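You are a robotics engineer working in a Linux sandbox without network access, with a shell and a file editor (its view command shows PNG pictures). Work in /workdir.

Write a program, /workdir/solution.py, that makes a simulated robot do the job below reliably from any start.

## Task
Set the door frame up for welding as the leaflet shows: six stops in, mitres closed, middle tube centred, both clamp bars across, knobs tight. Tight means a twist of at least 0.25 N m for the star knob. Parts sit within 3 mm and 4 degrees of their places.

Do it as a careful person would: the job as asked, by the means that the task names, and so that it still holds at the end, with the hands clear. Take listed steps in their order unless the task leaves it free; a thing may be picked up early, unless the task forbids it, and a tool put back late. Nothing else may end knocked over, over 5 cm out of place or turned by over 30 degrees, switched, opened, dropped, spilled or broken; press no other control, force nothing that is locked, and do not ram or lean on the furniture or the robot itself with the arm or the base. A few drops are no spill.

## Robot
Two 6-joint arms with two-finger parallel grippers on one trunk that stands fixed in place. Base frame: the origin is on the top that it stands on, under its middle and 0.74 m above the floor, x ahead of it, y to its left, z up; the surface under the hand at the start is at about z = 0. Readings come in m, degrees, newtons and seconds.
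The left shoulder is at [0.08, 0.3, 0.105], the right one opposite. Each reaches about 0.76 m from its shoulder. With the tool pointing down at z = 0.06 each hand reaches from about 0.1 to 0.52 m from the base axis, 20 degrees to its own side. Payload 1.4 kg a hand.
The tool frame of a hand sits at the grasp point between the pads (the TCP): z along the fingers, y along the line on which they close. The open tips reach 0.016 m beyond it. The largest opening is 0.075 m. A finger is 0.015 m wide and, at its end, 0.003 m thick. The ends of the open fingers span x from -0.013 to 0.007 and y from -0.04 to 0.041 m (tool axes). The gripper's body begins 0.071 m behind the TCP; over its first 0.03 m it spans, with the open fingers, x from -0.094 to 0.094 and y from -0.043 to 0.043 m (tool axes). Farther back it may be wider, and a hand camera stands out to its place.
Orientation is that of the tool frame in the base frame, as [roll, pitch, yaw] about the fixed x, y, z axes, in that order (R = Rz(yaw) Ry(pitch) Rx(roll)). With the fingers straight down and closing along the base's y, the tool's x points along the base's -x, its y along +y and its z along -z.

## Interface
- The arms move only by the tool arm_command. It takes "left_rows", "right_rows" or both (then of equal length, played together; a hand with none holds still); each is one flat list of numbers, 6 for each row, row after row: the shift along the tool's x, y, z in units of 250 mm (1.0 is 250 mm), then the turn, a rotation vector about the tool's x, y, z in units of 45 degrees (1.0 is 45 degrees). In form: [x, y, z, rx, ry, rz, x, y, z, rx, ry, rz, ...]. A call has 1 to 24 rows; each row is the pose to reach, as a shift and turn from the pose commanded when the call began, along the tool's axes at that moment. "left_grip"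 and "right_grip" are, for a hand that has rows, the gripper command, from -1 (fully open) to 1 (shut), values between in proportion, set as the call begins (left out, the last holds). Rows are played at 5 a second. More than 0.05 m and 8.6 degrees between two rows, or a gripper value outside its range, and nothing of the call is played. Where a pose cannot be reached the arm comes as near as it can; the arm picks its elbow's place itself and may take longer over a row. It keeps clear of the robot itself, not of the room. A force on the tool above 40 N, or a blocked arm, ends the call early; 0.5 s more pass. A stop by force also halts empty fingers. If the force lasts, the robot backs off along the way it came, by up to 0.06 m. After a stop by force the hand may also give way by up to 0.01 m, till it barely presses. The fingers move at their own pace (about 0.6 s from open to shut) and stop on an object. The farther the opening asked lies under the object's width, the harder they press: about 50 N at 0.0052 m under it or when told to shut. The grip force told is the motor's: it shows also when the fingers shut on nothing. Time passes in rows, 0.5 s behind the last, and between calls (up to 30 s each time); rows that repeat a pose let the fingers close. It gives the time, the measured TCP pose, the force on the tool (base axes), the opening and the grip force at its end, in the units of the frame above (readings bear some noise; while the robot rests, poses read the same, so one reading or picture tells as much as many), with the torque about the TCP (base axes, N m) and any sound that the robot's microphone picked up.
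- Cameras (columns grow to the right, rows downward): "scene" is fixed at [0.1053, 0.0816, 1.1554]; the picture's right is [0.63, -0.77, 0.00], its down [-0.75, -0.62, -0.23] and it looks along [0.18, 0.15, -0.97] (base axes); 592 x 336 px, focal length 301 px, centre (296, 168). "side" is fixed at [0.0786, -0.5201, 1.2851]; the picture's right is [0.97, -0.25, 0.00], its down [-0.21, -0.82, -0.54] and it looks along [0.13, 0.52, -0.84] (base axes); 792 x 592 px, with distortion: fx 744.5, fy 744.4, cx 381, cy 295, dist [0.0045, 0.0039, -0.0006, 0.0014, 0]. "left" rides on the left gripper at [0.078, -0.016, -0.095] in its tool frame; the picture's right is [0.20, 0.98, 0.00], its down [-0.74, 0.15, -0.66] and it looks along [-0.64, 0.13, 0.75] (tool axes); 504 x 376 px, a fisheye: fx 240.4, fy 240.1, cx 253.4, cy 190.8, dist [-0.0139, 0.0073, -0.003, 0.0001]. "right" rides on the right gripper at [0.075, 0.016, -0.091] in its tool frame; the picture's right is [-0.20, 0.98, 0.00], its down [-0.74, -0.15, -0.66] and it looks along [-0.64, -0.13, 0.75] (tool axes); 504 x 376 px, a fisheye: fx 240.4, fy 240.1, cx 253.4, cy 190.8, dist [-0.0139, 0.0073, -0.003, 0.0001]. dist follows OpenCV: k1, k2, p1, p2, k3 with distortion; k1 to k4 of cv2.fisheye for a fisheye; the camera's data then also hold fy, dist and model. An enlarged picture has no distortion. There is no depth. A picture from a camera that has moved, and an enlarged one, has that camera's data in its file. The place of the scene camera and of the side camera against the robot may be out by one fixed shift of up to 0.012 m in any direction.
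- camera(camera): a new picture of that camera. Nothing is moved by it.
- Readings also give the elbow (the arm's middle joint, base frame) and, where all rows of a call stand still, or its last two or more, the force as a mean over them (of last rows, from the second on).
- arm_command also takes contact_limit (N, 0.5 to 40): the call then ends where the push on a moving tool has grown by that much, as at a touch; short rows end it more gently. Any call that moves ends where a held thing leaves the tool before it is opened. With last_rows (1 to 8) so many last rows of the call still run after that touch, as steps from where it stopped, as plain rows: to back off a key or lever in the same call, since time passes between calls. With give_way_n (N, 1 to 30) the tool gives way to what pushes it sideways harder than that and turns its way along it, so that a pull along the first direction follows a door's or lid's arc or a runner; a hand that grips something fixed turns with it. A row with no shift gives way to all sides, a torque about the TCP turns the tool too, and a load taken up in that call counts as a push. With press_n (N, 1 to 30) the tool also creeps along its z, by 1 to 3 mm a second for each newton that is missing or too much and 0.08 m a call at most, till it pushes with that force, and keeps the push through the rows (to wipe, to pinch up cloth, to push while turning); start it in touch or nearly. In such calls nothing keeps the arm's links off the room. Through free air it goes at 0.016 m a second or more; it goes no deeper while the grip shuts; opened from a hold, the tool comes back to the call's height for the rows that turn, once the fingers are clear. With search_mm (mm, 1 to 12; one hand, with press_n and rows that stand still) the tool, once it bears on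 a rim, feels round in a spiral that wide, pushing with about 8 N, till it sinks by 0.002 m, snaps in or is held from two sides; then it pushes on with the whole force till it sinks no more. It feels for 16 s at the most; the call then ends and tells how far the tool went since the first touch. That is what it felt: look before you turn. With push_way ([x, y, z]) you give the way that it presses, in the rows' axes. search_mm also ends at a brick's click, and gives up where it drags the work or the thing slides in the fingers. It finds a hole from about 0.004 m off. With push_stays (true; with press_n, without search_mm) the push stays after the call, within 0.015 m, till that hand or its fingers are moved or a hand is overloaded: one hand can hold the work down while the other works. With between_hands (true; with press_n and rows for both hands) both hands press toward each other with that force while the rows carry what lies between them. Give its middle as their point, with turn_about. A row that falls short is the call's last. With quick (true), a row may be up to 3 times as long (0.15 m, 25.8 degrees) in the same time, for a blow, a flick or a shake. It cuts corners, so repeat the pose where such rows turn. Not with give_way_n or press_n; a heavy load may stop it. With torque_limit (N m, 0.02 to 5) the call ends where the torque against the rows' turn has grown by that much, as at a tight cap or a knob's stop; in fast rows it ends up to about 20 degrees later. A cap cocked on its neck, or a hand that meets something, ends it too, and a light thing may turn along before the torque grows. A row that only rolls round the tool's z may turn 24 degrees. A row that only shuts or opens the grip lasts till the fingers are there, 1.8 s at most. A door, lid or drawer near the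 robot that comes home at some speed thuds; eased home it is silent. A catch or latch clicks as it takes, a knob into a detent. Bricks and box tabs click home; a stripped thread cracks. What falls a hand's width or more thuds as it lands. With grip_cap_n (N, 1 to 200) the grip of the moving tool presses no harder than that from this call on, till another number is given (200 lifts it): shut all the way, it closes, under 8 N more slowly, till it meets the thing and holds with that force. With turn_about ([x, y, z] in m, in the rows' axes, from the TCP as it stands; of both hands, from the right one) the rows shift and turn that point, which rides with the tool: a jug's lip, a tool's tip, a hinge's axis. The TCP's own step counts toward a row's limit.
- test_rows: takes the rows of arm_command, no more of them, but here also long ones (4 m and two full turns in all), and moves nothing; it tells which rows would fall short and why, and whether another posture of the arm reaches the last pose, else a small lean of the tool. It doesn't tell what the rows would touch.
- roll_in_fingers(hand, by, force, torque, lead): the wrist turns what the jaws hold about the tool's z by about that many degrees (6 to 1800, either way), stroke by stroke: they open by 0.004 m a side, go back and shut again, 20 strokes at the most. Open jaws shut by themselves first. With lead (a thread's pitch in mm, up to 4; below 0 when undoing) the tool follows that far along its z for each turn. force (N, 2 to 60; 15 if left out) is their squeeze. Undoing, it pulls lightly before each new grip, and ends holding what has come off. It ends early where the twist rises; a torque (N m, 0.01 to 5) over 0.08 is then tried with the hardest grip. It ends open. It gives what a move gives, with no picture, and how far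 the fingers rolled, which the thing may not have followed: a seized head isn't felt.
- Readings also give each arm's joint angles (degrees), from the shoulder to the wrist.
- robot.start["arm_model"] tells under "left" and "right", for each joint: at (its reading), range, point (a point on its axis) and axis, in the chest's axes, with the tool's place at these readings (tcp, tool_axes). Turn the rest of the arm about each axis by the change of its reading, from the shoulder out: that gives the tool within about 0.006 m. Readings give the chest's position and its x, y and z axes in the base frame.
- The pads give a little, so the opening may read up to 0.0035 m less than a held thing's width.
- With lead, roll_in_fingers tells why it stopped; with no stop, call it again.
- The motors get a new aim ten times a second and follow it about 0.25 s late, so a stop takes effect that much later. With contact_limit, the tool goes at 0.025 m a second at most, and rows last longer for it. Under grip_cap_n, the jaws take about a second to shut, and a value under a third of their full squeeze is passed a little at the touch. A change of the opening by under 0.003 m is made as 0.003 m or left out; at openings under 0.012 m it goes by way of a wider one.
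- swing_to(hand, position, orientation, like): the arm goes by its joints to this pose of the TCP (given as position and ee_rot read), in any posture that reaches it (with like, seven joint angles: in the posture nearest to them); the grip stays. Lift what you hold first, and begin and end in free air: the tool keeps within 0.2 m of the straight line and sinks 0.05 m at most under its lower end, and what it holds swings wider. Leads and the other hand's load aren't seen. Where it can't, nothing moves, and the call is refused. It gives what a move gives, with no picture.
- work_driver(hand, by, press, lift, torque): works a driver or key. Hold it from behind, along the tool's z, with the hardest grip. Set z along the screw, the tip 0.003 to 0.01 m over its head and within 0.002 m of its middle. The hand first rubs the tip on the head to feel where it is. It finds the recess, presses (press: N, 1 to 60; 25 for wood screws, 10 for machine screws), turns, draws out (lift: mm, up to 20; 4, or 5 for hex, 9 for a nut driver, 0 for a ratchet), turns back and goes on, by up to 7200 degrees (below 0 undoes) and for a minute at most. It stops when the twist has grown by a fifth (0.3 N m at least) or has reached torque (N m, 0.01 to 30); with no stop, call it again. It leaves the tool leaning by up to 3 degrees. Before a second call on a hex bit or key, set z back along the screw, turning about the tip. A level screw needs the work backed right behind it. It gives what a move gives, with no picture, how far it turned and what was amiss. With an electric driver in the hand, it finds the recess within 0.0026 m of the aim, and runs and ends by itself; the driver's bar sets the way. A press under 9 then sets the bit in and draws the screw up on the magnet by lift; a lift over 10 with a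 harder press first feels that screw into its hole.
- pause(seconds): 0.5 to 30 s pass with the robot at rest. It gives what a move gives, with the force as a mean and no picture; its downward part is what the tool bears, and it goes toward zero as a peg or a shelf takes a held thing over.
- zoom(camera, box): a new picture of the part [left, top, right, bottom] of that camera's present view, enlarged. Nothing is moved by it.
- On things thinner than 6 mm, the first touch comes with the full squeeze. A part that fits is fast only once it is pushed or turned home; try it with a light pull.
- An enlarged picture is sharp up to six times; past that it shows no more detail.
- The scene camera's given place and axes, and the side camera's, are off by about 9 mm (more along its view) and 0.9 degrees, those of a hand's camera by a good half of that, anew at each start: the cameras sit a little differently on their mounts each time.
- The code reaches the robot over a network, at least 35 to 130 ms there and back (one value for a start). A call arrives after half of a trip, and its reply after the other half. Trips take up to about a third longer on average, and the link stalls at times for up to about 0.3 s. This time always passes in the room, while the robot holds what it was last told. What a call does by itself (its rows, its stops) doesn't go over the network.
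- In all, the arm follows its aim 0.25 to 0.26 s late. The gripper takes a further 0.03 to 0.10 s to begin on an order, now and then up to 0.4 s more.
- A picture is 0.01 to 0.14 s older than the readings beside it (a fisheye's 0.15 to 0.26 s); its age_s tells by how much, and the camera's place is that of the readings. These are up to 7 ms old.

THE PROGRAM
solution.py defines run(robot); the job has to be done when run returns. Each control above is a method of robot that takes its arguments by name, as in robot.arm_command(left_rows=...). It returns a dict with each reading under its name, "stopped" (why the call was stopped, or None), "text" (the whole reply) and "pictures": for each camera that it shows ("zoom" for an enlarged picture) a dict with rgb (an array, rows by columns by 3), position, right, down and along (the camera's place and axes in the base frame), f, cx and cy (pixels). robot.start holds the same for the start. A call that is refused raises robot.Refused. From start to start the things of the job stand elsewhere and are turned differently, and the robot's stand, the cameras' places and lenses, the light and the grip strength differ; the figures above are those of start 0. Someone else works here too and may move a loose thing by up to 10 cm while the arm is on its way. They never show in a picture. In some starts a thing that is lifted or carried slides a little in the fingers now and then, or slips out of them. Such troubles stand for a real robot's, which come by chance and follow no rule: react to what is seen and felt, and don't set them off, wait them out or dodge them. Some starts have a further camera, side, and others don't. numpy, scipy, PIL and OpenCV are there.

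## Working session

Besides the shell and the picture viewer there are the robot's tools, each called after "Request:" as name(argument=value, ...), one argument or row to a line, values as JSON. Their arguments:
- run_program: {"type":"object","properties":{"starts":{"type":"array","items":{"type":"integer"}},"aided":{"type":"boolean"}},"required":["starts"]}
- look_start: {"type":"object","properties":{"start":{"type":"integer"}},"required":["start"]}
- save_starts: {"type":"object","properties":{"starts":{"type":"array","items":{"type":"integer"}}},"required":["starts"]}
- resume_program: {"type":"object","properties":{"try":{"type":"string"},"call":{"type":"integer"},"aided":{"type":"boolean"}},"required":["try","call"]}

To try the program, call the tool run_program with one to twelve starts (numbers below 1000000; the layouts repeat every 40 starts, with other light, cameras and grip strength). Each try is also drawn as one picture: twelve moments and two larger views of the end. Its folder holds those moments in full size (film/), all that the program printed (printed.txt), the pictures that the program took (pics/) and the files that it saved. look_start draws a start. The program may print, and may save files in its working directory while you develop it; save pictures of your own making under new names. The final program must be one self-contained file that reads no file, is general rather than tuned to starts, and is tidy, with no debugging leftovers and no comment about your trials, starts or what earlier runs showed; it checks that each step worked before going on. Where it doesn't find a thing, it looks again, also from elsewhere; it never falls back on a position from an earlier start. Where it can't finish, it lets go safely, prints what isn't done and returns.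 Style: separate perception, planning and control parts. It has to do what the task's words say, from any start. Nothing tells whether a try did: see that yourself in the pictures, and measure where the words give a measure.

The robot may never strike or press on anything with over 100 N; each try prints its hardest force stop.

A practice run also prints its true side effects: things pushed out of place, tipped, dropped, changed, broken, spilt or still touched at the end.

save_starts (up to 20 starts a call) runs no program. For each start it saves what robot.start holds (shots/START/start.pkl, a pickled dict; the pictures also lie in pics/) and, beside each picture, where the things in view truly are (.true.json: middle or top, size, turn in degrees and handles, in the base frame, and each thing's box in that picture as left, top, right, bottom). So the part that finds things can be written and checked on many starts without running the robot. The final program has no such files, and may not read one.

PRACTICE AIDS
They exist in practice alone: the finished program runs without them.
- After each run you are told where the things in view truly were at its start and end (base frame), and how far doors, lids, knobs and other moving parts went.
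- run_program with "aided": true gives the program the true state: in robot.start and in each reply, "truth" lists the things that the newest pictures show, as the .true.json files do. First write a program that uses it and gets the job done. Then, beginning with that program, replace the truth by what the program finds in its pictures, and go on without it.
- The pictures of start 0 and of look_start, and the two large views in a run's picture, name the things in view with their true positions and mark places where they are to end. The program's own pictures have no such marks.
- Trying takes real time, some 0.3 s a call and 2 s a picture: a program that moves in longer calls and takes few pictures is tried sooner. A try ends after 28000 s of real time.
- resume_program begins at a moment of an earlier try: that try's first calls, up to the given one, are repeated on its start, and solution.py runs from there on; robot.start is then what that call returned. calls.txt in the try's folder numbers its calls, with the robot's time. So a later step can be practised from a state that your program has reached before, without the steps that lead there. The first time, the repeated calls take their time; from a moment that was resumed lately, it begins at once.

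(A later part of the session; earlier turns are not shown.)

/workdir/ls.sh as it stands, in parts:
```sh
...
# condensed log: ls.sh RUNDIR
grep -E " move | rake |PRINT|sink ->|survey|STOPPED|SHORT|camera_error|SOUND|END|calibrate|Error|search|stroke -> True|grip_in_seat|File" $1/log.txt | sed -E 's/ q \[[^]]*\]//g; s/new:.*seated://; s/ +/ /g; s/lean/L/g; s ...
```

View /workdir/tmp/fin40.png

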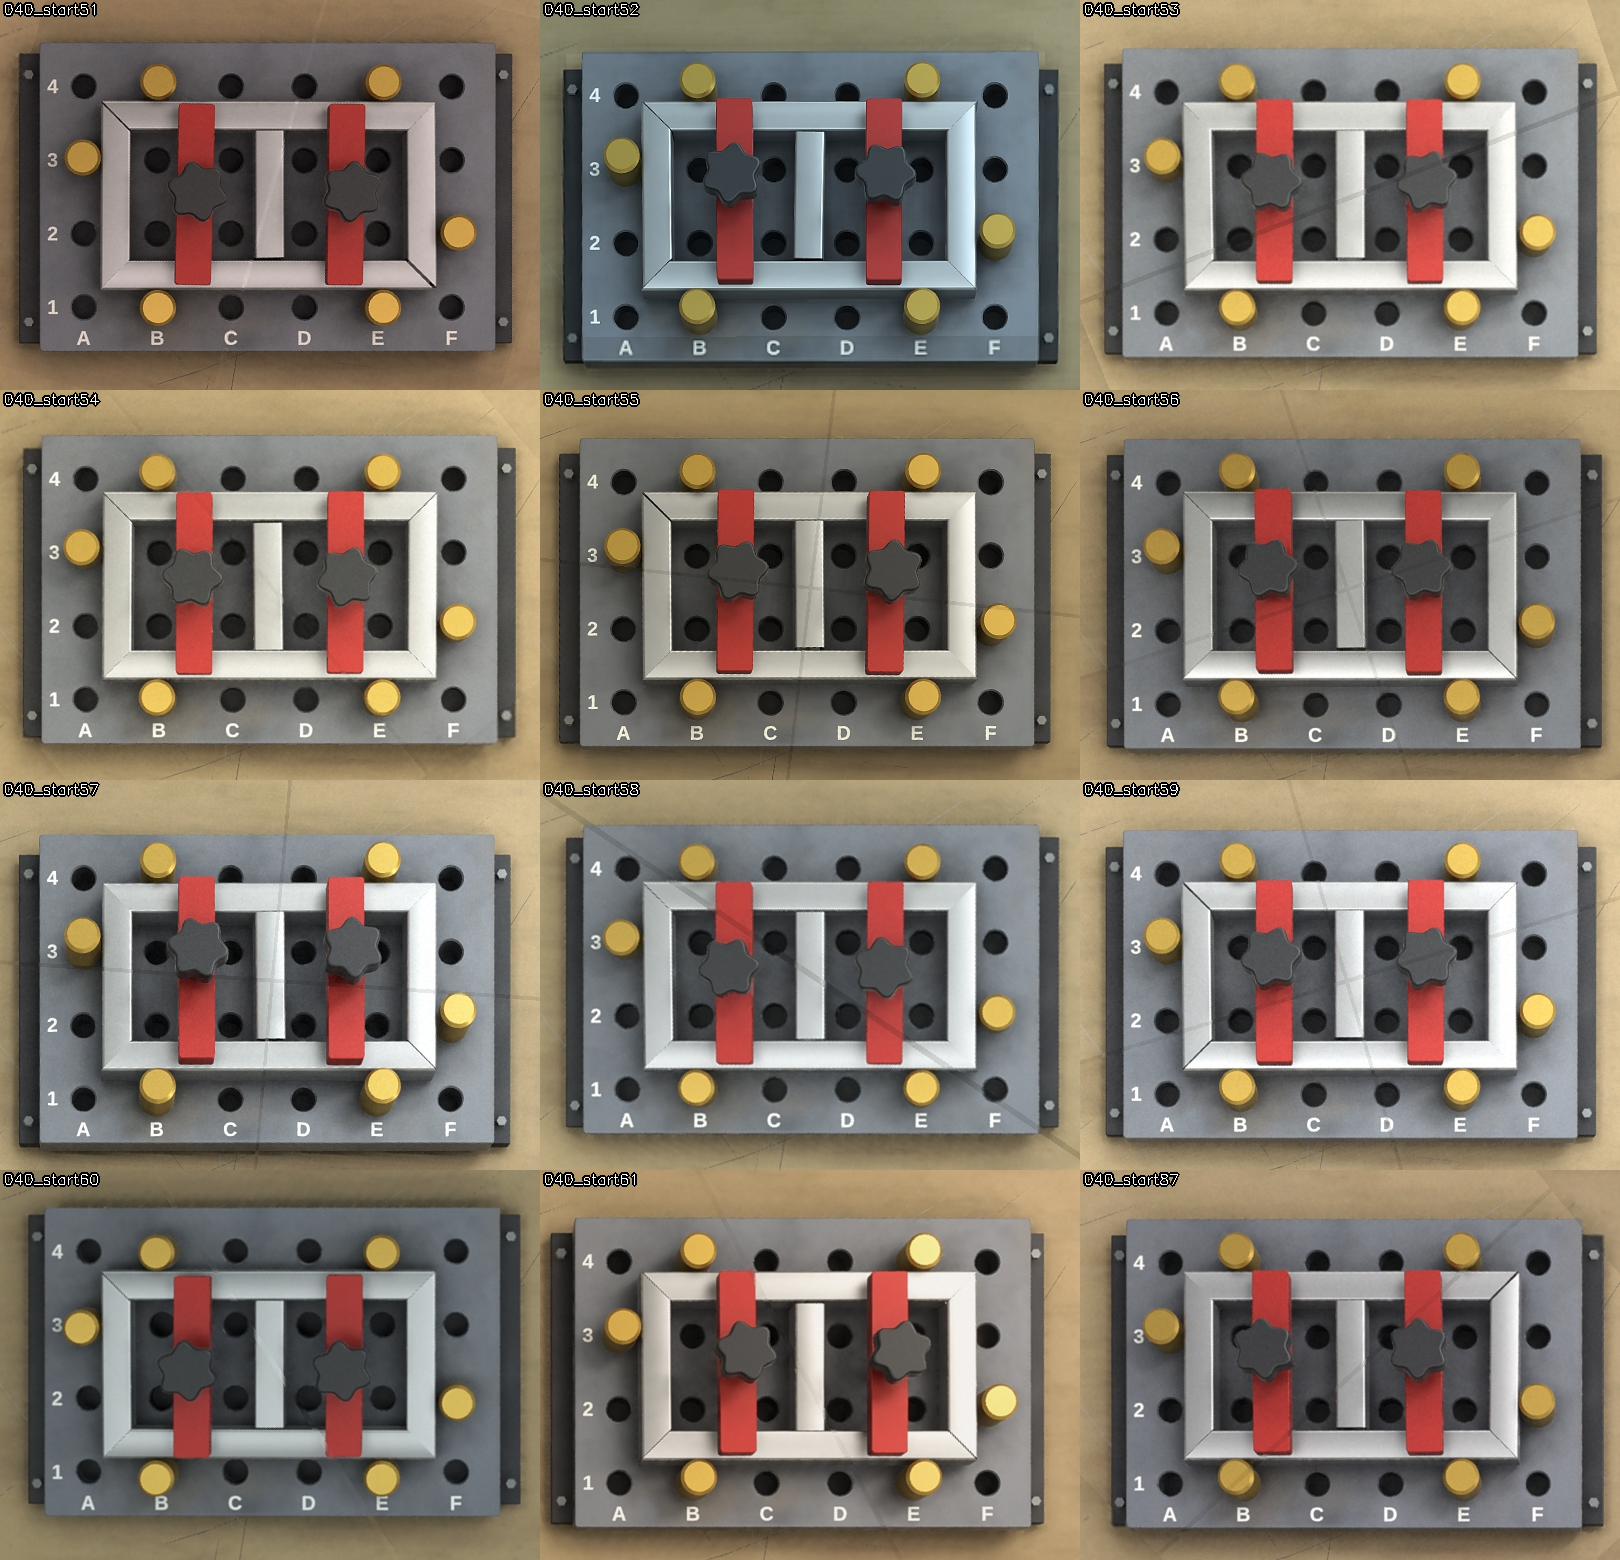

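```bash
cd /workdir && cat ls.sh; for r in runs/040_start*; do echo $r $(grep "stroke -> True" $r/log.txt | sed 's/.*True//' | tr '\n' ';'); grep "survey ->" $r/log.txt | tail -1 | sed 's/.*seated://' | cut -c1-220; done
```

```text
#!/bin/sh
# condensed log: ls.sh RUNDIR
grep -E " move | rake |PRINT|sink ->|survey|STOPPED|SHORT|camera_error|SOUND|END|calibrate|Error|search|stroke -> True|grip_in_seat|File" $1/log.txt | sed -E 's/ q \[[^]]*\]//g; s/new:.*seated://; s/ +/ /g; s/lean/L/g; s/ gap 16//g; s/None at//g' | cut -c1-${2:-170}
runs/040_start51 angle 51 twist 0.74 w 35.7; angle 97 twist 0.86 w 35.0;
 lon(53.1 0.5 -0.2|0.8) lon(-52.3 -0.0 -0.1|0.8) sho(-0.2 -101.4 0.5|0.7) sho(-0.1 102.8 -0.1|1.2) mid(0.7 -0.0 -0.3|0.7) cla(-0.5 -50.0 -1.2|1.2) cla(-0.1 50.4 -1.4|1.6) sta(-0.0 49.8 14.4|1.0) sta(-0.1 -50.2 -4.7|0.2)
runs/040_start52 angle 33 twist 0.54 w 34.7; angle 116 twist 1.00 w 33.3;
 lon(-52.9 0.8 0.1|0.8) lon(53.5 0.1 0.0|0.7) sho(-0.8 -101.0 0.3|1.2) sho(0.5 102.3 0.4|1.0) mid(0.1 0.6 -0.5|0.9) cla(-0.4 -49.2 -0.1|1.0) sta(0.2 50.4 -7.1|0.7) sta(0.3 -49.5 27.2|1.0) cla(-0.0 49.9 0.3|0.4)
runs/040_start53 angle 36 twist 0.58 w 35.3; angle 22 twist 0.62 w 35.0;
 lon(-53.0 -0.7 0.1|0.7) lon(53.2 0.3 0.1|0.5) sho(0.6 101.1 1.0|1.5) sho(-1.6 -101.5 0.6|1.8) mid(0.7 -0.2 0.3|0.8) cla(0.6 50.0 0.0|0.6) sta(0.2 -49.8 -19.8|0.7) sta(0.4 50.5 27.4|2.0) cla(0.5 -49.6 0.1|0.7)
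runs/040_start54 angle 80 twist 0.88 w 35.0; angle 108 twist 0.93 w 37.3;
 lon(-52.7 -0.7 -0.1|0.8) lon(53.2 -0.0 0.0|0.3) sho(0.3 -101.9 -0.3|0.5) sho(-1.3 101.8 -0.2|1.3) mid(-0.4 1.0 0.3|1.2) cla(0.1 50.3 0.0|0.4) cla(0.8 -50.0 -0.4|0.9) sta(0.3 -49.7 -16.3|0.8) sta(0.3 50.3 25.9|0.6)
runs/040_start55 angle 63 twist 0.96 w 34.6; angle 85 twist 0.90 w 35.1;
 lon(53.2 0.1 -0.0|0.3) lon(-53.2 -0.4 0.0|0.5) sho(0.1 -101.3 0.2|0.6) sho(-0.8 102.0 0.2|0.9) mid(0.6 0.2 0.3|0.7) cla(0.5 50.2 -0.5|0.8) cla(-0.3 -49.3 -0.8|1.4) sta(0.1 50.1 -22.5|0.8) sta(0.2 -50.0 -3.3|1.4)
runs/040_start56 angle 86 twist 0.81 w 35.1; angle 86 twist 0.79 w 34.8;
 lon(-53.0 0.6 0.0|0.6) lon(53.3 0.1 -0.2|0.6) sho(0.1 -101.6 0.1|0.2) sho(-0.0 101.5 0.4|0.5) mid(0.5 -0.2 1.0|0.9) cla(0.4 50.2 0.7|0.9) cla(-0.6 -49.4 0.3|1.0) sta(0.1 -49.8 -22.3|0.4) sta(0.4 50.8 -22.5|1.5)
runs/040_start57 angle 43 twist 0.72 w 35.1; angle 0 twist 1.10 w 34.9;
 lon(52.4 -0.4 0.1|0.8) sho(-0.8 -101.6 -0.0|0.8) sho(-1.0 102.1 -0.4|1.2) mid(-0.3 -0.5 0.5|0.8) cla(-0.2 49.3 -0.0|0.7) sta(0.3 50.1 21.5|1.4) sta(0.1 -49.8 3.6|0.9) lon(-53.1 0.6 0.0|0.6) cla(-0.6 -49.4 -0.2|1.0)
runs/040_start58 angle 87 twist 0.87 w 35.2; angle 0 twist 1.05 w 35.8;
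 lon(-53.0 -0.8 -0.2|0.9) lon(53.0 0.1 -0.1|0.3) sho(0.6 -101.3 -0.2|0.9) sho(0.4 101.3 0.7|1.0) cla(0.3 50.1 0.4|0.5) cla(0.4 -50.0 -0.4|0.5) sta(-0.1 50.8 -24.6|0.8) sta(-0.0 -49.3 7.1|0.8) mid(0.1 -0.1 0.7|0.5)
runs/040_start59 angle 82 twist 0.96 w 34.9; angle 22 twist 0.60 w 34.9;
 lon(53.2 -0.4 0.0|0.5) lon(-53.1 -0.5 0.1|0.6) sho(-0.2 102.3 0.5|1.1) sho(-1.2 -101.7 0.3|1.3) mid(0.7 0.4 0.4|1.0) cla(-0.7 50.2 0.2|0.8) cla(-0.5 -50.3 -0.3|0.7) sta(0.1 50.1 -19.6|0.6) sta(0.3 -49.8 -20.0|1.9)
runs/040_start60 angle 51 twist 0.85 w 34.7; angle 51 twist 0.90 w 34.7;
 lon(-52.8 1.0 -0.2|1.1) sho(-0.8 -100.8 0.2|1.3) sho(0.8 102.4 0.5|1.3) mid(0.2 0.4 -0.4|0.6) cla(-0.6 51.2 -0.3|1.6) cla(0.1 -49.7 -0.6|0.8) sta(-0.1 -49.5 9.6|0.6) sta(-0.0 50.1 8.5|0.1) lon(52.8 0.3 0.1|0.4)
runs/040_start61 angle 46 twist 0.75 w 35.0; angle 101 twist 0.97 w 38.4;
 lon(-53.0 0.2 -0.0|0.3) lon(53.2 -0.5 0.1|0.7) sho(0.9 102.1 0.6|1.2) cla(-0.6 -50.3 -0.1|0.7) cla(-0.3 49.8 0.2|0.5) sta(0.3 49.2 16.2|0.9) sta(-0.0 -50.6 -10.4|0.7) sho(-0.7 -102.1 0.5|1.0) mid(-1.0 -0.4 0.1|1.1)
runs/040_start87 angle 86 twist 0.82 w 34.7; angle 114 twist 0.87 w 33.2;
 lon(-52.8 -0.5 0.1|0.6) lon(53.4 -0.5 0.1|0.9) sho(-0.8 101.0 -0.1|1.1) sho(-0.3 -102.8 -0.0|1.2) mid(0.6 -0.5 0.3|0.9) cla(-0.6 -49.9 0.8|1.0) cla(-0.6 50.8 0.7|1.5) sta(0.4 51.0 5.1|1.8) sta(0.0 -49.0 -0.3|1.0)
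```

```bash
cd /workdir && for s in 52 57; do n=$(grep -n "does not go into" runs/040_start$s/log.txt | head -1 | cut -d: -f1); m=$(head -$n runs/040_start$s/log.txt | grep -n " move " | tail -1 | cut -d: -f1); echo "== $s $m $n"; sed -n "${m},${n}p" runs/040_start$s/log.txt | head -70 | cut -c1-170; done
```

```text
== 52 694 796
 1736 1461  move right middle tube None at [183. -68.  10.] lean 0 gap 16 q [ 73.   2. 126.  52.  91. -88.] ==> right middle tube the middle at [355. -52.  34.] lean 0 ga
 1740 1462   set_opening -> 36.0 w 36.2
 1752 1466   fit#214 middle tube share 0.67 moved [ 0.5  2.2  2.4  0.   0.  -0.6]
 1754 1467   move_to -> err [ 0.8 -0.8  0.9 -0.  -0.  -0. ] F [0.8, -0.1, 1.6]
 1754 1467   settle -> True err [ 0.8 -0.8  0.9 -0.  -0.  -0. ] F [0.8, -0.1, 1.6]
 1755 1468   move_to -> err [ 0.4 -0.5 -0.2 -0.1 -0.1 -0.1] F [0.9, -0.3, 2.0]
 1755 1468   settle -> True err [ 0.4 -0.5 -0.2 -0.1 -0.1 -0.1] F [0.9, -0.3, 2.0]
 1757 1469   set_opening -> 0.0 w 19.1
 1766 1473   fit#215 middle tube share 0.69 moved [ 0.5  0.6 -0.8  0.2 -0.7  0.5]
 1766 1474   fit#216 plate share 0.76 moved [-2.2  0.8  0.4  0.1  0.6  0.1]
 1766 1474   sink 
 1768 1475    move_to -> err [-0.9  2.  -0.1 -0.3 -0.4  0.5] F [-0.8, -0.1, 0.4]
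 1778 1484      fit#217 plate share 0.72 moved [ 1.3  0.5 -0.6  0.1 -0.5  0.2]
 1781 1487      fit#218 plate share 0.74 moved [-0.1  0.  -0.  -0.  -0.  -0.1]
 1781 1487     settle -> True err [0.4 0.1 0.2 0.1 0.  0.2] F [3.3, 2.5, 0.1]
 1781 1487    guide -> 
 1783 1488    move_to -> err [ 2.1  0.9  5.   0.3 -0.4 -0.1] F [0.6, 1.2, 6.6]
 1783 1488   sink -> False
 1785 1489   move_to -> err [ 1.3  0.6  1.5  0.2 -0.3 -0.1] F [-0.7, -0.5, -2.6]
 1785 1490   fit#219 middle tube share 0.67 moved [-0.   0.1 -0.   0.2 -0.   0.1]
 1785 1491   fit#220 plate share 0.74 moved [-0.6 -0.1  0.4  0.   0.3  0. ]
 1785 1491   sink 
 1788 1492    move_to -> err [ 1.6  0.3  1.6 -0.  -0.3 -0.3] F [0.8, 0.1, 1.7]
 1794 1498      fit#221 plate share 0.74 moved [ 0.3 -0.1 -0.3 -0.1 -0.2  0. ]
 1794 1498     settle -> True err [-0.2 -0.1  0.7  0.1  0.3 -0. ] F [1.7, 1.3, -0.1]
 1794 1498    guide -> 
 1796 1499    move_to -> err [ 0.   0.4  5.7  0.3 -0.   0. ] F [3.5, 2.1, 3.3]
 1796 1499   sink -> False
 1798 1500   move_to -> err [ 0.6  0.5  0.5  0.1 -0.1 -0.1] F [-4.0, -3.6, -3.2]
 1798 1501   fit#222 middle tube share 0.65 moved [ 0.   0.   0.   0.1 -0.  -0. ]
 1798 1502   fit#223 plate share 0.74 moved [-0.8  0.1  0.8  0.1  0.2  0.1]
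 1798 1502   sink 
 1801 1503    move_to -> err [ 0.3 -0.1 -1.8 -0.2  0.1 -0.1] F [0.5, 0.9, 0.7]
 1806 1508      fit#224 plate share 0.74 moved [ 0.3 -0.2 -0.8 -0.1 -0.  -0. ]
 1806 1508     settle -> True err [-0.3  0.4 -0.2  0.3 -0.3  0.1] F [-1.6, -0.5, -0.6]
 1806 1508    guide -> 
 1808 1509    move_to -> err [ 0.4  0.6  5.4  0.3 -0.4  0.1] F [0.1, -0.3, 5.1]
 1808 1509   sink -> False
 1810 1510   move_to -> err [ 0.7  0.4 -3.2 -0.2  0.3 -0.1] F [-3.8, -3.5, -2.3]
 1810 1511   fit#225 middle tube share 0.68 moved [ 0.1  0.  -0.1  0.1 -0.1  0. ]
 1810 1512   fit#226 plate share 0.73 moved [ 0.1 -0.3  0.4 -0.1  0.   0. ]
 1810 1512   sink 
 1812 1513    move_to -> err [ 0.1 -1.1 -2.1 -0.1  0.2 -0.3] F [3.4, 2.8, 0.6]
 1816 1517      fit#227 plate share 0.71 moved [ 0.6  0.8 -0.7  0.1 -0.1 -0.1]
 1821 1522      fit#228 plate share 0.73 moved [ 0.1  0.  -0.1  0.  -0.1  0.1]
 1821 1522     settle -> True err [-0.1 -0.1 -0.8  0.1  0.1 -0.5] F [0.6, 0.2, 0.3]
 1821 1522    guide -> 
 1823 1523    move_to -> err [ 0.4 -0.2  5.   0.1 -0.1 -0.4] F [2.7, 1.6, 10.1]
 1823 1523   sink -> False
 1824 1524   move_to -> err [-0.2 -0.  -0.7 -0.2  0.1 -0.3] F [-3.5, -3.7, -2.4]
 1824 1525   fit#229 middle tube share 0.66 moved [-0.   0.   0.   0.1  0.  -0. ]
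 1824 1526   fit#230 plate share 0.73 moved [-0.8 -0.6  0.8 -0.1  0.2 -0. ]
 1824 1526   sink 
 1828 1527    move_to -> err [ 1.  -0.   0.2  0.1 -0.2 -0.2] F [-0.7, -0.4, 0.8]
 1835 1534      fit#231 plate share 0.72 moved [ 0.8  0.3 -0.5  0.1 -0.2 -0.1]
 1840 1539      fit#232 plate share 0.72 moved [-0.2  0.1 -0.2 -0.   0.1  0. ]
 1840 1539     settle -> True err [-0.3 -0.1  0.2  0.   0.  -0.5] F [0.7, 2.2, -0.5]
 1840 1539    guide -> 
 1842 1540    move_to -> err [ 0.5  0.6  5.5  0.2 -0.2 -0.3] F [0.6, 0.5, 6.2]
 1842 1540   sink -> False
 1844 1541   move_to -> err [-0.1  1.   0.2  0.1 -0.  -0.3] F [-1.5, 0.2, -3.0]
 1844 1542   fit#233 middle tube share 0.64 moved [-0.  0.  0.  0. -0. -0.]
 1844 1543   fit#234 plate share 0.73 moved [-0.5 -0.7  0.8 -0.1  0.2  0. ]
 1844 1543   sink 
 1847 1544    move_to -> err [-0.6  1.4 -0.6 -0.1 -0.  -0.2] F [3.9, 3.0, -0.1]
 1848 1546      fit#235 plate share 0.71 moved [ 0.8  0.9 -0.5  0.2 -0.4 -0. ]
 1850 1548      fit#236 plate share 0.73 moved [-0.  -0.1  0.  -0.1 -0.   0. ]
 1850 1548     settle -> True err [-0.2 -0.1 -0.1 -0.1  0.2 -0.5] F [1.4, 2.0, 0.4]
 1850 1548    guide -> 
 1851 1549    move_to -> err [ 0.2 -0.2  5.4  0.2 -0.1 -0.1] F [3.6, 3.2, 2.9]
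== 57 338 504
 1064  981  move left short tube None at [348. 448.  10.] lean 0 gap 16 q [ -21.   13.  115.   53.   87. -105.] ==> left short tube column F at [354.  48.  34.] lean 0 ga
 1068  982   set_opening -> 36.0 w 35.5
 1077  986   fit#80 short tube share 0.69 moved [-0.4  2.   0.5  0.   0.   0.1]
 1077  986   fit#81 short tube share 0.49 moved [ 0.9 -0.6 -5.3  0.   0.  -0.3]
 1077  986   fit#82 short tube share 0.34 moved [-0.2  2.2 -2.   0.  -0.   0.3]
 1077  986   fit#83 short tube share 0.47 moved [ 0.2 -2.  -1.9  0.   0.   0.2]
 1080  987   move_to -> err [ 2.4 -1.1 -0.9  0.3  0.1 -0.5] F [-0.2, -1.4, 1.2]
 1081  988   settle -> True err [-1.5 -0.2 -1.2  0.1  0.9 -0.4] F [-0.1, -0.1, 0.7]
 1082  989   move_to -> err [-0.8 -0.1 -0.2  0.1  0.3 -0.1] F [0.1, 0.2, 2.6]
 1082  989   settle -> True err [-0.8 -0.1 -0.2  0.1  0.3 -0.1] F [0.1, 0.2, 2.6]
 1084  990   set_opening -> 0.0 w 19.5
 1091  994   fit#84 short tube share 0.75 moved [-0.3 -0.1  0.3 -0.2  0.7  0.2]
 1091  994   fit#85 short tube share 0.48 moved [-3.3 -0.1  0.7 -0.3 -0.2  0.1]
 1091  994   fit#86 short tube share 0.28 moved [ 1.3 -0.2  0.6 -0.1 -0.8 -0. ]
 1091  994   fit#87 short tube share 0.43 moved [ 0.5 -0.3  0.9 -0.1 -0.3 -0.1]
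 1091  995   fit#88 plate share 0.75 moved [-0.2  1.3  1.8 -0.5  0.1  0.1]
 1091  995   sink 
 1094  996    move_to -> err [-0.3  1.  -4.   0.6  0.2 -0.4] F [3.8, -3.7, 0.6]
 1095  998      fit#89 plate share 0.75 moved [-0.4 -2.4 -1.4 -0.   0.  -0.1]
 1117 1016     settle -> False err [-0.2  0.1  0.3 -0.7 -0.4  0. ] F [1.2, -1.8, -1.5]
 1117 1016    guide -> 
 1119 1017    move_to -> err [ 2.   0.9 -1.3  0.2 -0.3  0. ] F [0.5, 0.5, 0.9]
 1125 1023      fit#90 plate share 0.75 moved [-0.3 -0.5 -0.1 -0.  -0.  -0.1]
 1126 1025      fit#91 plate share 0.74 moved [ 0.   0.3  0.2 -0.  -0.1  0.1]
 1126 1025     settle -> True err [ 0.3  0.1 -0.3 -0.3 -0.3  0. ] F [1.3, 0.1, -0.9]
 1126 1025    guide -> 
 1128 1026    move_to -> err [-0.3  0.5  4.2 -0.1 -0.1  0. ] F [3.2, -0.6, 8.1]
 1128 1026   sink -> False
 1130 1027   move_to -> err [ 0.6 -0.9  0.2 -0.2 -0.2  0. ] F [0.0, -0.1, -2.5]
 1130 1028   fit#92 short tube share 0.73 moved [-0.2 -0.1  0.4 -0.   0.3  0.1]
 1130 1028   fit#93 short tube share 0.47 moved [ 3.3 -0.1  0.2 -0.2  0.5  0.1]
 1130 1028   fit#94 short tube share 0.32 moved [ 3.4 -0.2  1.2 -0.1  0.4 -0. ]
 1130 1028   fit#95 short tube share 0.40 moved [-6.2 -0.  -0.4 -0.1 -0.1  0.1]
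 1130 1029   fit#96 plate share 0.79 moved [ 0.1  0.6 -0.1 -0.2  0.3 -0.1]
 1130 1029   sink 
 1133 1030    move_to -> err [ 0.4 -0.8 -0.5 -0.  -0.1 -0.2] F [0.3, 0.5, 0.5]
 1136 1034      fit#97 plate share 0.77 moved [ 0.8 -0.3  0.3  0.3 -0.3  0. ]
 1139 1037      fit#98 plate share 0.76 moved [-0.4 -0.  -0.4 -0.1  0.   0.1]
 1139 1037     settle -> True err [ 0.2 -0.1  0.4 -0.4 -0.2  0.1] F [2.6, -1.5, 0.3]
 1139 1037    guide -> 
 1141 1038    move_to -> err [ 1.4  0.9 -0.7  0.2 -0.3  0.1] F [0.3, 0.7, 0.8]
 1146 1043      fit#99 plate share 0.75 moved [-0.2 -0.3  0.3 -0.  -0.2 -0.1]
 1146 1043     settle -> True err [ 0.2  0.2 -0.4 -0.2  0.1  0.1] F [3.0, -2.5, -0.3]
 1146 1043    guide -> 
 1148 1044    move_to -> err [ 0.8  0.5  4.  -0.  -0.1  0.2] F [1.2, -0.8, 7.5]
 1148 1044   sink -> False
 1149 1045   move_to -> err [ 1.9  0.5  0.3  0.4 -0.4  0. ] F [-0.7, 0.2, -2.9]
 1149 1046   fit#100 short tube share 0.75 moved [-0.1 -0.   0.1  0.   0.1  0. ]
 1149 1046   fit#101 short tube share 0.47 moved [ 1.7  0.1 -0.3 -0.2  0.8  0.2]
 1149 1046   fit#102 short tube share 0.29 moved [ 1.5 -0.   0.1 -0.1 -0.  -0. ]
 1149 1046   fit#103 short tube share 0.38 moved [-1.3  0.1 -0.5 -0.1 -0.3  0.1]
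 1149 1047   fit#104 plate share 0.78 moved [-0.9  0.3 -0.3 -0.2  0.4 -0.1]
 1149 1047   sink 
 1152 1048    move_to -> err [ 2.1 -0.1 -0.5  0.1 -0.3 -0.2] F [4.3, -2.7, 0.0]
 1168 1062      fit#105 plate share 0.76 moved [ 0.8 -0.2  0.4  0.2 -0.3  0.1]
 1175 1068     settle -> False err [-0.4  0.5 -0.3 -0.4 -0.3  0.2] F [1.8, -0.2, -1.5]
 1175 1068    guide -> 
 1177 1069    move_to -> err [ 1.3  0.3 -1.6  0.2 -0.3  0.4] F [1.0, 0.0, 0.7]
 1179 1072      fit#106 plate share 0.75 moved [ 0.2 -0.4 -0.3 -0.1 -0.1  0. ]
 1179 1072     settle -> True err [-0.5  0.3 -0.9 -0.3  0.  -0. ] F [1.7, -0.9, -0.6]
 1179 1072    guide -> 
 1181 1073    move_to -> err [ 0.   0.2  4.9 -0.2 -0.1 -0. ] F [-0.7, 0.5, 6.8]
 1181 1073   sink -> False
 1183 1074   move_to -> err [ 1.3 -0.2 -5.5  0.6  0.1 -0.2] F [-3.2, 1.9, -2.5]
 1183 1075   fit#107 short tube share 0.74 moved [ 0.   0.   0.  -0.1 -0.   0. ]
 1183 1075   fit#108 short tube share 0.47 moved [ 3.7 -0.2  1.1 -0.2 -0.6 -0.1]
 1183 1075   fit#109 short tube share 0.29 moved [ 3.7 -0.4  1.9 -0.  -0.7 -0.4]
 1183 1075   fit#110 short tube share 0.43 moved [-6.3  0.2 -0.8 -0.2 -0.4  0.1]
 1183 1076   fit#111 plate share 0.77 moved [-0.6  0.7 -0.  -0.2  0.3 -0.2]
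 1183 1076   sink 
```

```bash
cd /workdir && for s in 52 57; do echo == $s; grep -E " move |survey ->|PRINT|sink ->" runs/040_start$s/log.txt | sed -E 's/ q \[[^]]*\]//g; s/new:.*seated://; s/ +/ /g; s/lean/L/g; s/ gap 16//g; s/None at//g' | awk '/tube/ && !f {f=1} f' | awk '/clamp/ && / move /{exit} {print}' | cut -c1-200 | uniq -c -f2 | tail -32; done
```

```text
== 52
      1  1068 880 survey -> n=15 lon(-53.1 0.6 0.0|0.6) lon(51.7 -2.3 1.1|3.7)
      1  1068 880 move right long tube  [407. -54. 34.] L 10 ==> right long tube row 4 at [408. -51. 34.] L 10
      1  1136 935 survey -> n=15 lon(-53.1 0.6 0.0|0.6) lon(51.6 -0.4 1.1|3.1)
      1  1136 935 move right long tube  [407. -52. 34.] L 10 ==> right long tube row 4 at [408. -51. 34.] L 10
      1  1203 990 survey -> n=15 lon(-53.1 0.6 0.0|0.6) lon(52.0 -0.7 0.8|2.3)
      1  1203 990 move right long tube  [407. -52. 34.] L 10 ==> right long tube row 4 at [408. -51. 34.] L 10
      1  1270 1046 survey -> n=15 lon(-53.1 0.6 0.0|0.6) lon(51.6 -0.1 0.4|2.0)
      1  1270 1046 move left short tube  [323. 205. 10.] L 0 ==> left short tube column A at [354. 50. 34.] L 0
      4  1322 1080 sink -> False
      1  1440 1189 sink -> True
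      1  1454 1206 survey -> n=15 lon(-52.9 0.5 0.1|0.6) lon(51.8 -0.5 0.1|1.4) sho(-0.9 103.3 0.0|1.9)
      1  1454 1206 move left short tube  [353. 51. 34.] L 10 ==> left short tube column A at [354. 50. 34.] L 10
      1  1508 1250 survey -> n=15 lon(-52.9 0.5 0.1|0.6) lon(51.9 -0.6 -0.0|1.2) sho(0.2 102.8 -0.2|1.3)
      1  1508 1276 move left short tube  [201. 212. 10.] L 10 ==> left short tube  [160. 60. 10.] L 10
      1  1560 1309 survey -> n=15 lon(-52.9 0.5 0.1|0.6) lon(51.9 -0.6 -0.0|1.2) sho(0.2 102.8 -0.2|1.3)
      1  1560 1309 move right short tube  [161. 59. 10.] L 0 ==> right short tube column F at [ 356. -154. 34.] L 0
      4  1605 1336 sink -> False
      1  1723 1444 sink -> True
      1  1736 1460 survey -> n=15 lon(-52.9 0.3 -0.0|0.3) lon(51.9 -0.5 -0.1|1.2) sho(-1.3 -102.2 -0.2|1.5) sho(0.1 102.8 -0.2|1.2)
      1  1736 1461 move right middle tube  [183. -68. 10.] L 0 ==> right middle tube the middle at [355. -52. 34.] L 0
      8  1783 1488 sink -> False
      1  1897 1586 PRINT Looking again: a middle tube does not go into its place.
      1  1911 1602 survey -> n=15 lon(-53.0 0.3 -0.0|0.3) lon(51.9 -0.8 -0.1|1.3) sho(-1.4 -102.2 -0.2|1.5) sho(0.1 102.8 -0.2|1.3)
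      1  1911 1602 move right short tube  [ 355. -154. 34.] L 0 ==> right short tube column F at [ 356. -154. 34.] L 0
      1  1955 1639 survey -> n=15 lon(-53.0 0.8 0.0|0.8) lon(52.8 0.5 0.6|1.2) sho(-0.8 -100.8 0.6|1.5) sho(-0.8 103.1 0.1|1.7)
      1  1955 1639 move right short tube  [ 355. -153. 34.] L 0 ==> right short tube column F at [ 356. -154. 34.] L 0
      1  1991 1669 survey -> n=15 lon(-52.9 0.9 0.0|0.9) lon(52.8 0.3 0.6|1.1) sho(-0.8 -101.0 0.3|1.2) sho(-0.9 103.1 0.1|1.7)
      1  1991 1669 move left short tube  [353. 51. 34.] L 10 ==> left short tube column A at [354. 50. 34.] L 10
      1  2034 1705 survey -> n=15 lon(-52.9 0.8 0.2|0.8) lon(53.5 -0.2 0.0|0.7) sho(-0.8 -101.0 0.3|1.2) sho(0.3 102.3 0.3|0.9)
      1  2034 1726 move right middle tube  [182. -70. 10.] L 0 ==> right middle tube the middle at [355. -52. 34.] L 0
      1  2081 1756 sink -> True
      1  2095 1773 survey -> n=15 lon(-52.9 0.8 0.1|0.8) lon(53.5 -0.2 0.0|0.7) sho(-0.7 -101.0 0.3|1.1) sho(0.4 102.3 0.4|1.0) mid(0.1 0.8 -0.6|1.1)
== 57
      1  706 669 move left long tube  [423. 456. 10.] L 0 ==> left long tube row 4 at [407. 150. 34.] L 0
      1  730 680 PRINT Looking again: stopped in row 14 (left hand): the held thing left the tool; the commanded pose is now the measured one.
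      1  740 702 survey -> n=15 
      1  740 702 move left long tube  [503. 554. 10.] L 20 ==> left long tube row 4 at [407. 150. 34.] L 20
      1  814 751 sink -> True
      1  830 773 survey -> n=15 lon(53.1 1.5 0.0|1.6)
      1  830 773 move left long tube  [407. 151. 34.] L 10 ==> left long tube row 4 at [407. 150. 34.] L 10
      1  896 831 survey -> n=15 lon(52.0 0.2 -0.1|1.1)
      1  896 853 move left long tube  [411. 394. 10.] L 0 ==> left long tube  [500. 580. 17.] L 58 gap 11
      1  957 896 survey -> n=15 lon(52.0 0.2 -0.1|1.1)
      1  957 896 move left long tube  [494. 577. 10.] L 10 ==> left long tube row 1 at [301. 150. 34.] L 10
      1  1047 959 sink -> True
      1  1064 981 survey -> n=15 lon(52.0 0.2 -0.1|1.1) lon(-53.2 -0.9 0.0|1.0)
      1  1064 981 move left short tube  [348. 448. 10.] L 0 ==> left short tube column F at [354. 48. 34.] L 0
      8  1128 1026 sink -> False
      1  1354 1225 PRINT Looking again: a short tube does not go into its place.
      1  1366 1244 survey -> n=15 lon(52.0 0.2 -0.1|1.2) lon(-52.6 -1.0 -0.4|1.4)
      1  1366 1244 move left long tube  [301. 149. 34.] L 0 ==> left long tube row 1 at [301. 150. 34.] L 0
      1  1417 1290 survey -> n=15 lon(52.0 0.2 -0.1|1.1) lon(-52.8 0.2 0.2|0.5)
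      1  1417 1290 move left short tube  [346. 448. 10.] L 10 ==> left short tube column A at [354. 251. 34.] L 10
      1  1476 1333 sink -> True
      1  1488 1352 survey -> n=15 lon(52.1 -0.2 -0.2|1.1) sho(-0.7 101.9 -0.1|0.7) lon(-52.8 0.1 0.3|0.5)
      1  1488 1352 move left short tube  [220. 622. 10.] L 0 ==> left short tube column F at [354. 48. 34.] L 0
      2  1548 1398 sink -> False
      1  1604 1452 sink -> True
      1  1618 1472 survey -> n=15 lon(52.2 0.1 -0.0|0.8) sho(-1.4 -102.4 0.1|1.6) sho(-0.8 102.1 -0.3|1.0) lon(-53.1 0.6 0.0|0.7)
      1  1618 1472 move right short tube  [352. 47. 34.] L 10 ==> right short tube column F at [354. 48. 34.] L 10
      1  1681 1524 survey -> n=15 lon(52.4 -0.3 0.1|0.8) sho(-1.5 -101.5 -0.1|1.5) sho(-0.9 102.1 -0.4|1.1) lon(-53.2 0.6 0.0|0.7)
      1  1681 1524 move left middle tube  [247. 372. 10.] L 0 ==> left middle tube the middle at [354. 150. 34.] L 0
      1  1722 1553 sink -> True
      1  1734 1572 survey -> n=15 lon(52.5 -0.1 0.1|0.6) sho(-0.9 -101.5 -0.0|1.0) sho(-1.0 102.1 -0.4|1.2) mid(-0.3 -0.5 0.4|0.7) lon(-53.2 0.6 0.0|0.7)
```

```bash
cd /workdir && awk '$1>=1136 && $1<=1272' runs/040_start52/log.txt | cut -c1-230; echo; awk '$1>=830 && $1<=897' runs/040_start57/log.txt | cut -c1-230
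```

```text
 1136  924   anchor -> right [0.03 0.12 0.06 0.01 0.11 0.03] None
 1136  935   seats s74/100 s84/100 s85/100 s74/100 s68/100 s71/100 l77/100 l84/100
 1136  935  survey -> n=15 new:  seated: lon(-53.1 0.6 0.0|0.6) lon(51.6 -0.4 1.1|3.1)
 1136  935  move right long tube None at [407. -52.  34.] lean 10 gap 16 q [ 35.  32.  79.  64.  83. -55.] ==> right long tube row 4 at [408. -51.  34.] lean 10 gap 16 q [ 35.  32.  79.  64.  83. -54.]
 1136  935   grip_in_seat 
 1140  936    set_opening -> 36.0 w 36.5
 1150  940    fit#91 plate share 0.73 moved [ 0.2 -1.2 -0.3  0.2  0.1 -0.1]
 1151  941    move_to -> err [-0.4  0.3  0.7 -0.1 -0.1  0.2] F [4.7, 3.2, 1.6]
 1151  941    settle -> True err [-0.4  0.3  0.7 -0.1 -0.1  0.2] F [4.7, 3.2, 1.6]
 1153  942    move_to -> err [ 0.   0.8  0.4  0.  -0.1  0.1] F [0.0, 0.6, 1.9]
 1153  942    settle -> True err [ 0.   0.8  0.4  0.  -0.1  0.1] F [0.0, 0.6, 1.9]
 1156  946     fit#92 plate share 0.73 moved [-1.8  1.6 -0.3  0.   0.   0.3]
 1160  950     fit#93 plate share 0.74 moved [ 0.6 -0.3  0.6  0.1 -0.1 -0.1]
 1160  950    settle -> True err [-0.2  0.6 -0.3 -0.1 -0.4  0.1] F [0.4, 0.6, 1.3]
 1162  951    set_opening -> 0.0 w 19.5
 1166  955     fit#94 plate share 0.73 moved [ 0.5  0.1 -0.  -0.1 -0.  -0.1]
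 1185  971    settle -> False err [-0.2 -0.5 -1.   0.2 -0.8 -0. ] F [1.9, 1.4, -1.4]
 1185  971   guide -> 
 1187  972   set_opening -> 36.0 w 36.5
 1189  973   move_to -> err [-4.2  2.9  0.7  0.  -0.   0.3] F [-4.7, -2.1, -1.8]
 1190  974   move_to -> err [ 1.2 -0.4  1.1  0.2 -0.2 -0.3] F [3.6, 1.8, 0.1]
 1203  979   anchor -> right [ 0.02 -0.12  0.29 -0.27  0.1   0.02] None
 1203  990   seats s75/100 s84/100 s85/100 s74/100 s70/100 s73/100 l78/100 l84/100
 1203  990  survey -> n=15 new: short[202,212,10] seated: lon(-53.1 0.6 0.0|0.6) lon(52.0 -0.7 0.8|2.3)
 1203  990  move right long tube None at [407. -52.  34.] lean 10 gap 16 q [ 35.  32.  79.  64.  83. -54.] ==> right long tube row 4 at [408. -51.  34.] lean 10 gap 16 q [ 35.  32.  79.  64.  83. -54.]
 1203  990   grip_in_seat 
 1207  991    set_opening -> 36.0 w 36.5
 1216  995    fit#95 plate share 0.73 moved [-0.1 -1.1 -0.1  0.1  0.2 -0.1]
 1218  996    move_to -> err [-0.4  0.2  0.9 -0.1  0.1  0.1] F [4.0, 3.5, 1.2]
 1218  996    settle -> True err [-0.4  0.2  0.9 -0.1  0.1  0.1] F [4.0, 3.5, 1.2]
 1220  997    move_to -> err [-0.1  0.6 -1.2 -0.1 -0.   0.1] F [0.1, 0.2, 1.6]
 1220  997    settle -> True err [-0.1  0.6 -1.2 -0.1 -0.   0.1] F [0.1, 0.2, 1.6]
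 1226 1003     fit#96 plate share 0.74 moved [-1.1  1.4 -0.1  0.1 -0.   0.2]
 1228 1006     fit#97 plate share 0.74 moved [ 0.3  0.3  0.1 -0.  -0.2  0.1]
 1230 1008     fit#98 plate share 0.73 moved [-0.2 -0.1 -0.  -0.1  0.1 -0. ]
 1241 1017    settle -> False err [ 1.4  0.6  0.6  0.7 -0.8 -0. ] F [2.3, 1.9, -1.0]
 1243 1018    set_opening -> 0.0 w 19.5
 1252 1027     fit#99 plate share 0.72 moved [ 0.  -0.3  0.1  0.1  0.  -0.1]
 1252 1027    settle -> True err [-0.2  0.1 -1.   0.2 -0.4  0.2] F [2.5, 1.4, 0.7]
 1252 1027   guide -> 
 1254 1028   set_opening -> 36.0 w 36.5
 1256 1029   move_to -> err [-3.7  4.1  1.2  0.   0.2  0.4] F [-5.3, -2.7, -1.8]
 1258 1030   move_to -> err [ 0.7 -0.3 -0.   0.1  0.  -0.1] F [4.3, 2.4, 1.1]
 1270 1035   anchor -> right [ 0.04  0.09 -0.06  0.06  0.11  0.04] None
 1270 1046   seats s75/100 s82/100 s85/100 s74/100 s68/100 s77/100 l76/100 l84/100
 1270 1046  survey -> n=15 new: short[201,212,10] seated: lon(-53.1 0.6 0.0|0.6) lon(51.6 -0.1 0.4|2.0)
 1270 1046  move left short tube None at [323. 205.  10.] lean 0 gap 16 q [ 13.   5. 123.  55.  89. 115.] ==> left short tube column A at [354.  50.  34.] lean 0 gap 16 q [36. 34. 78. 71. 89. 36.]

  830  759   anchor -> left [ 0.04  0.12 -0.16  0.13  0.11  0.04] None
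  830  773   seats s82/100 s90/100 s87/100 s73/100 s73/100 s74/100 l69/100
  830  773  survey -> n=15 new:  seated: lon(53.1 1.5 0.0|1.6)
  830  773  move left long tube None at [407. 151.  34.] lean 10 gap 16 q [ 15.  21. 100.  57.  78. 107.] ==> left long tube row 4 at [407. 150.  34.] lean 10 gap 16 q [ 15.  21. 100.  57.  78. 107.]
  830  773   grip_in_seat 
  834  774    set_opening -> 36.0 w 36.4
  844  778    fit#56 plate share 0.73 moved [ 0.   0.3  0.2 -0.1 -0.   0. ]
  845  779    move_to -> err [ 1.5 -1.1  1.9 -0.2 -0.6 -0. ] F [0.1, 0.1, 0.6]
  845  779    settle -> True err [ 1.5 -1.1  1.9 -0.2 -0.6 -0. ] F [0.1, 0.1, 0.6]
  847  780    move_to -> err [ 1.1 -0.9  2.2 -0.2 -0.5 -0. ] F [0.3, -0.1, 2.0]
  848  781    settle -> True err [ 0.1 -0.7  0.1 -0.1  0.1  0.2] F [-0.2, 0.6, 1.9]
  848  782     fit#57 plate share 0.68 moved [-0.3 -0.7 -0.8 -0.7  0.1  0. ]
  850  784     fit#58 plate share 0.72 moved [-0.4 -0.7  0.2  0.4  0.1 -0.2]
  853  788     fit#59 plate share 0.72 moved [ 0.2  0.1  0.2  0.  -0.  -0. ]
  853  788    settle -> True err [-0.5  0.1 -0.  -0.   0.1 -0. ] F [-0.1, -0.2, 1.2]
  855  789    set_opening -> 0.0 w 19.5
  879  809    settle -> False err [-0.7  0.9 -1.1 -0.1 -0.1 -0.1] F [2.5, -0.1, -1.0]
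  879  809   guide -> 
  881  810   set_opening -> 36.0 w 35.5
  883  811   move_to -> err [-3.7 -1.7 -0.2  0.   0.3 -0.5] F [-5.0, 0.3, -0.1]
  884  812   move_to -> err [ 1.1 -0.6  0.6 -0.2 -0.1 -0.3] F [3.2, 0.4, 0.3]
  896  817   anchor -> left [ 0.01  0.24 -0.25  0.21  0.08 -0.08] None
  896  831   seats s80/100 s89/100 s90/100 s73/100 s75/100 s77/100 l69/100
  896  831  survey -> n=15 new:  seated: lon(52.0 0.2 -0.1|1.1)
  896  853  planned, search refused/ok [5, 17] cpu 9
  896  853  move left long tube None at [411. 394.  10.] lean 0 gap 16 q [-17.  27.  93.  60.  87.  18.] ==> left long tube None at [500. 580.  17.] lean 58 gap 11 q [-26.  28. 121. -21. 116. 112.]
```

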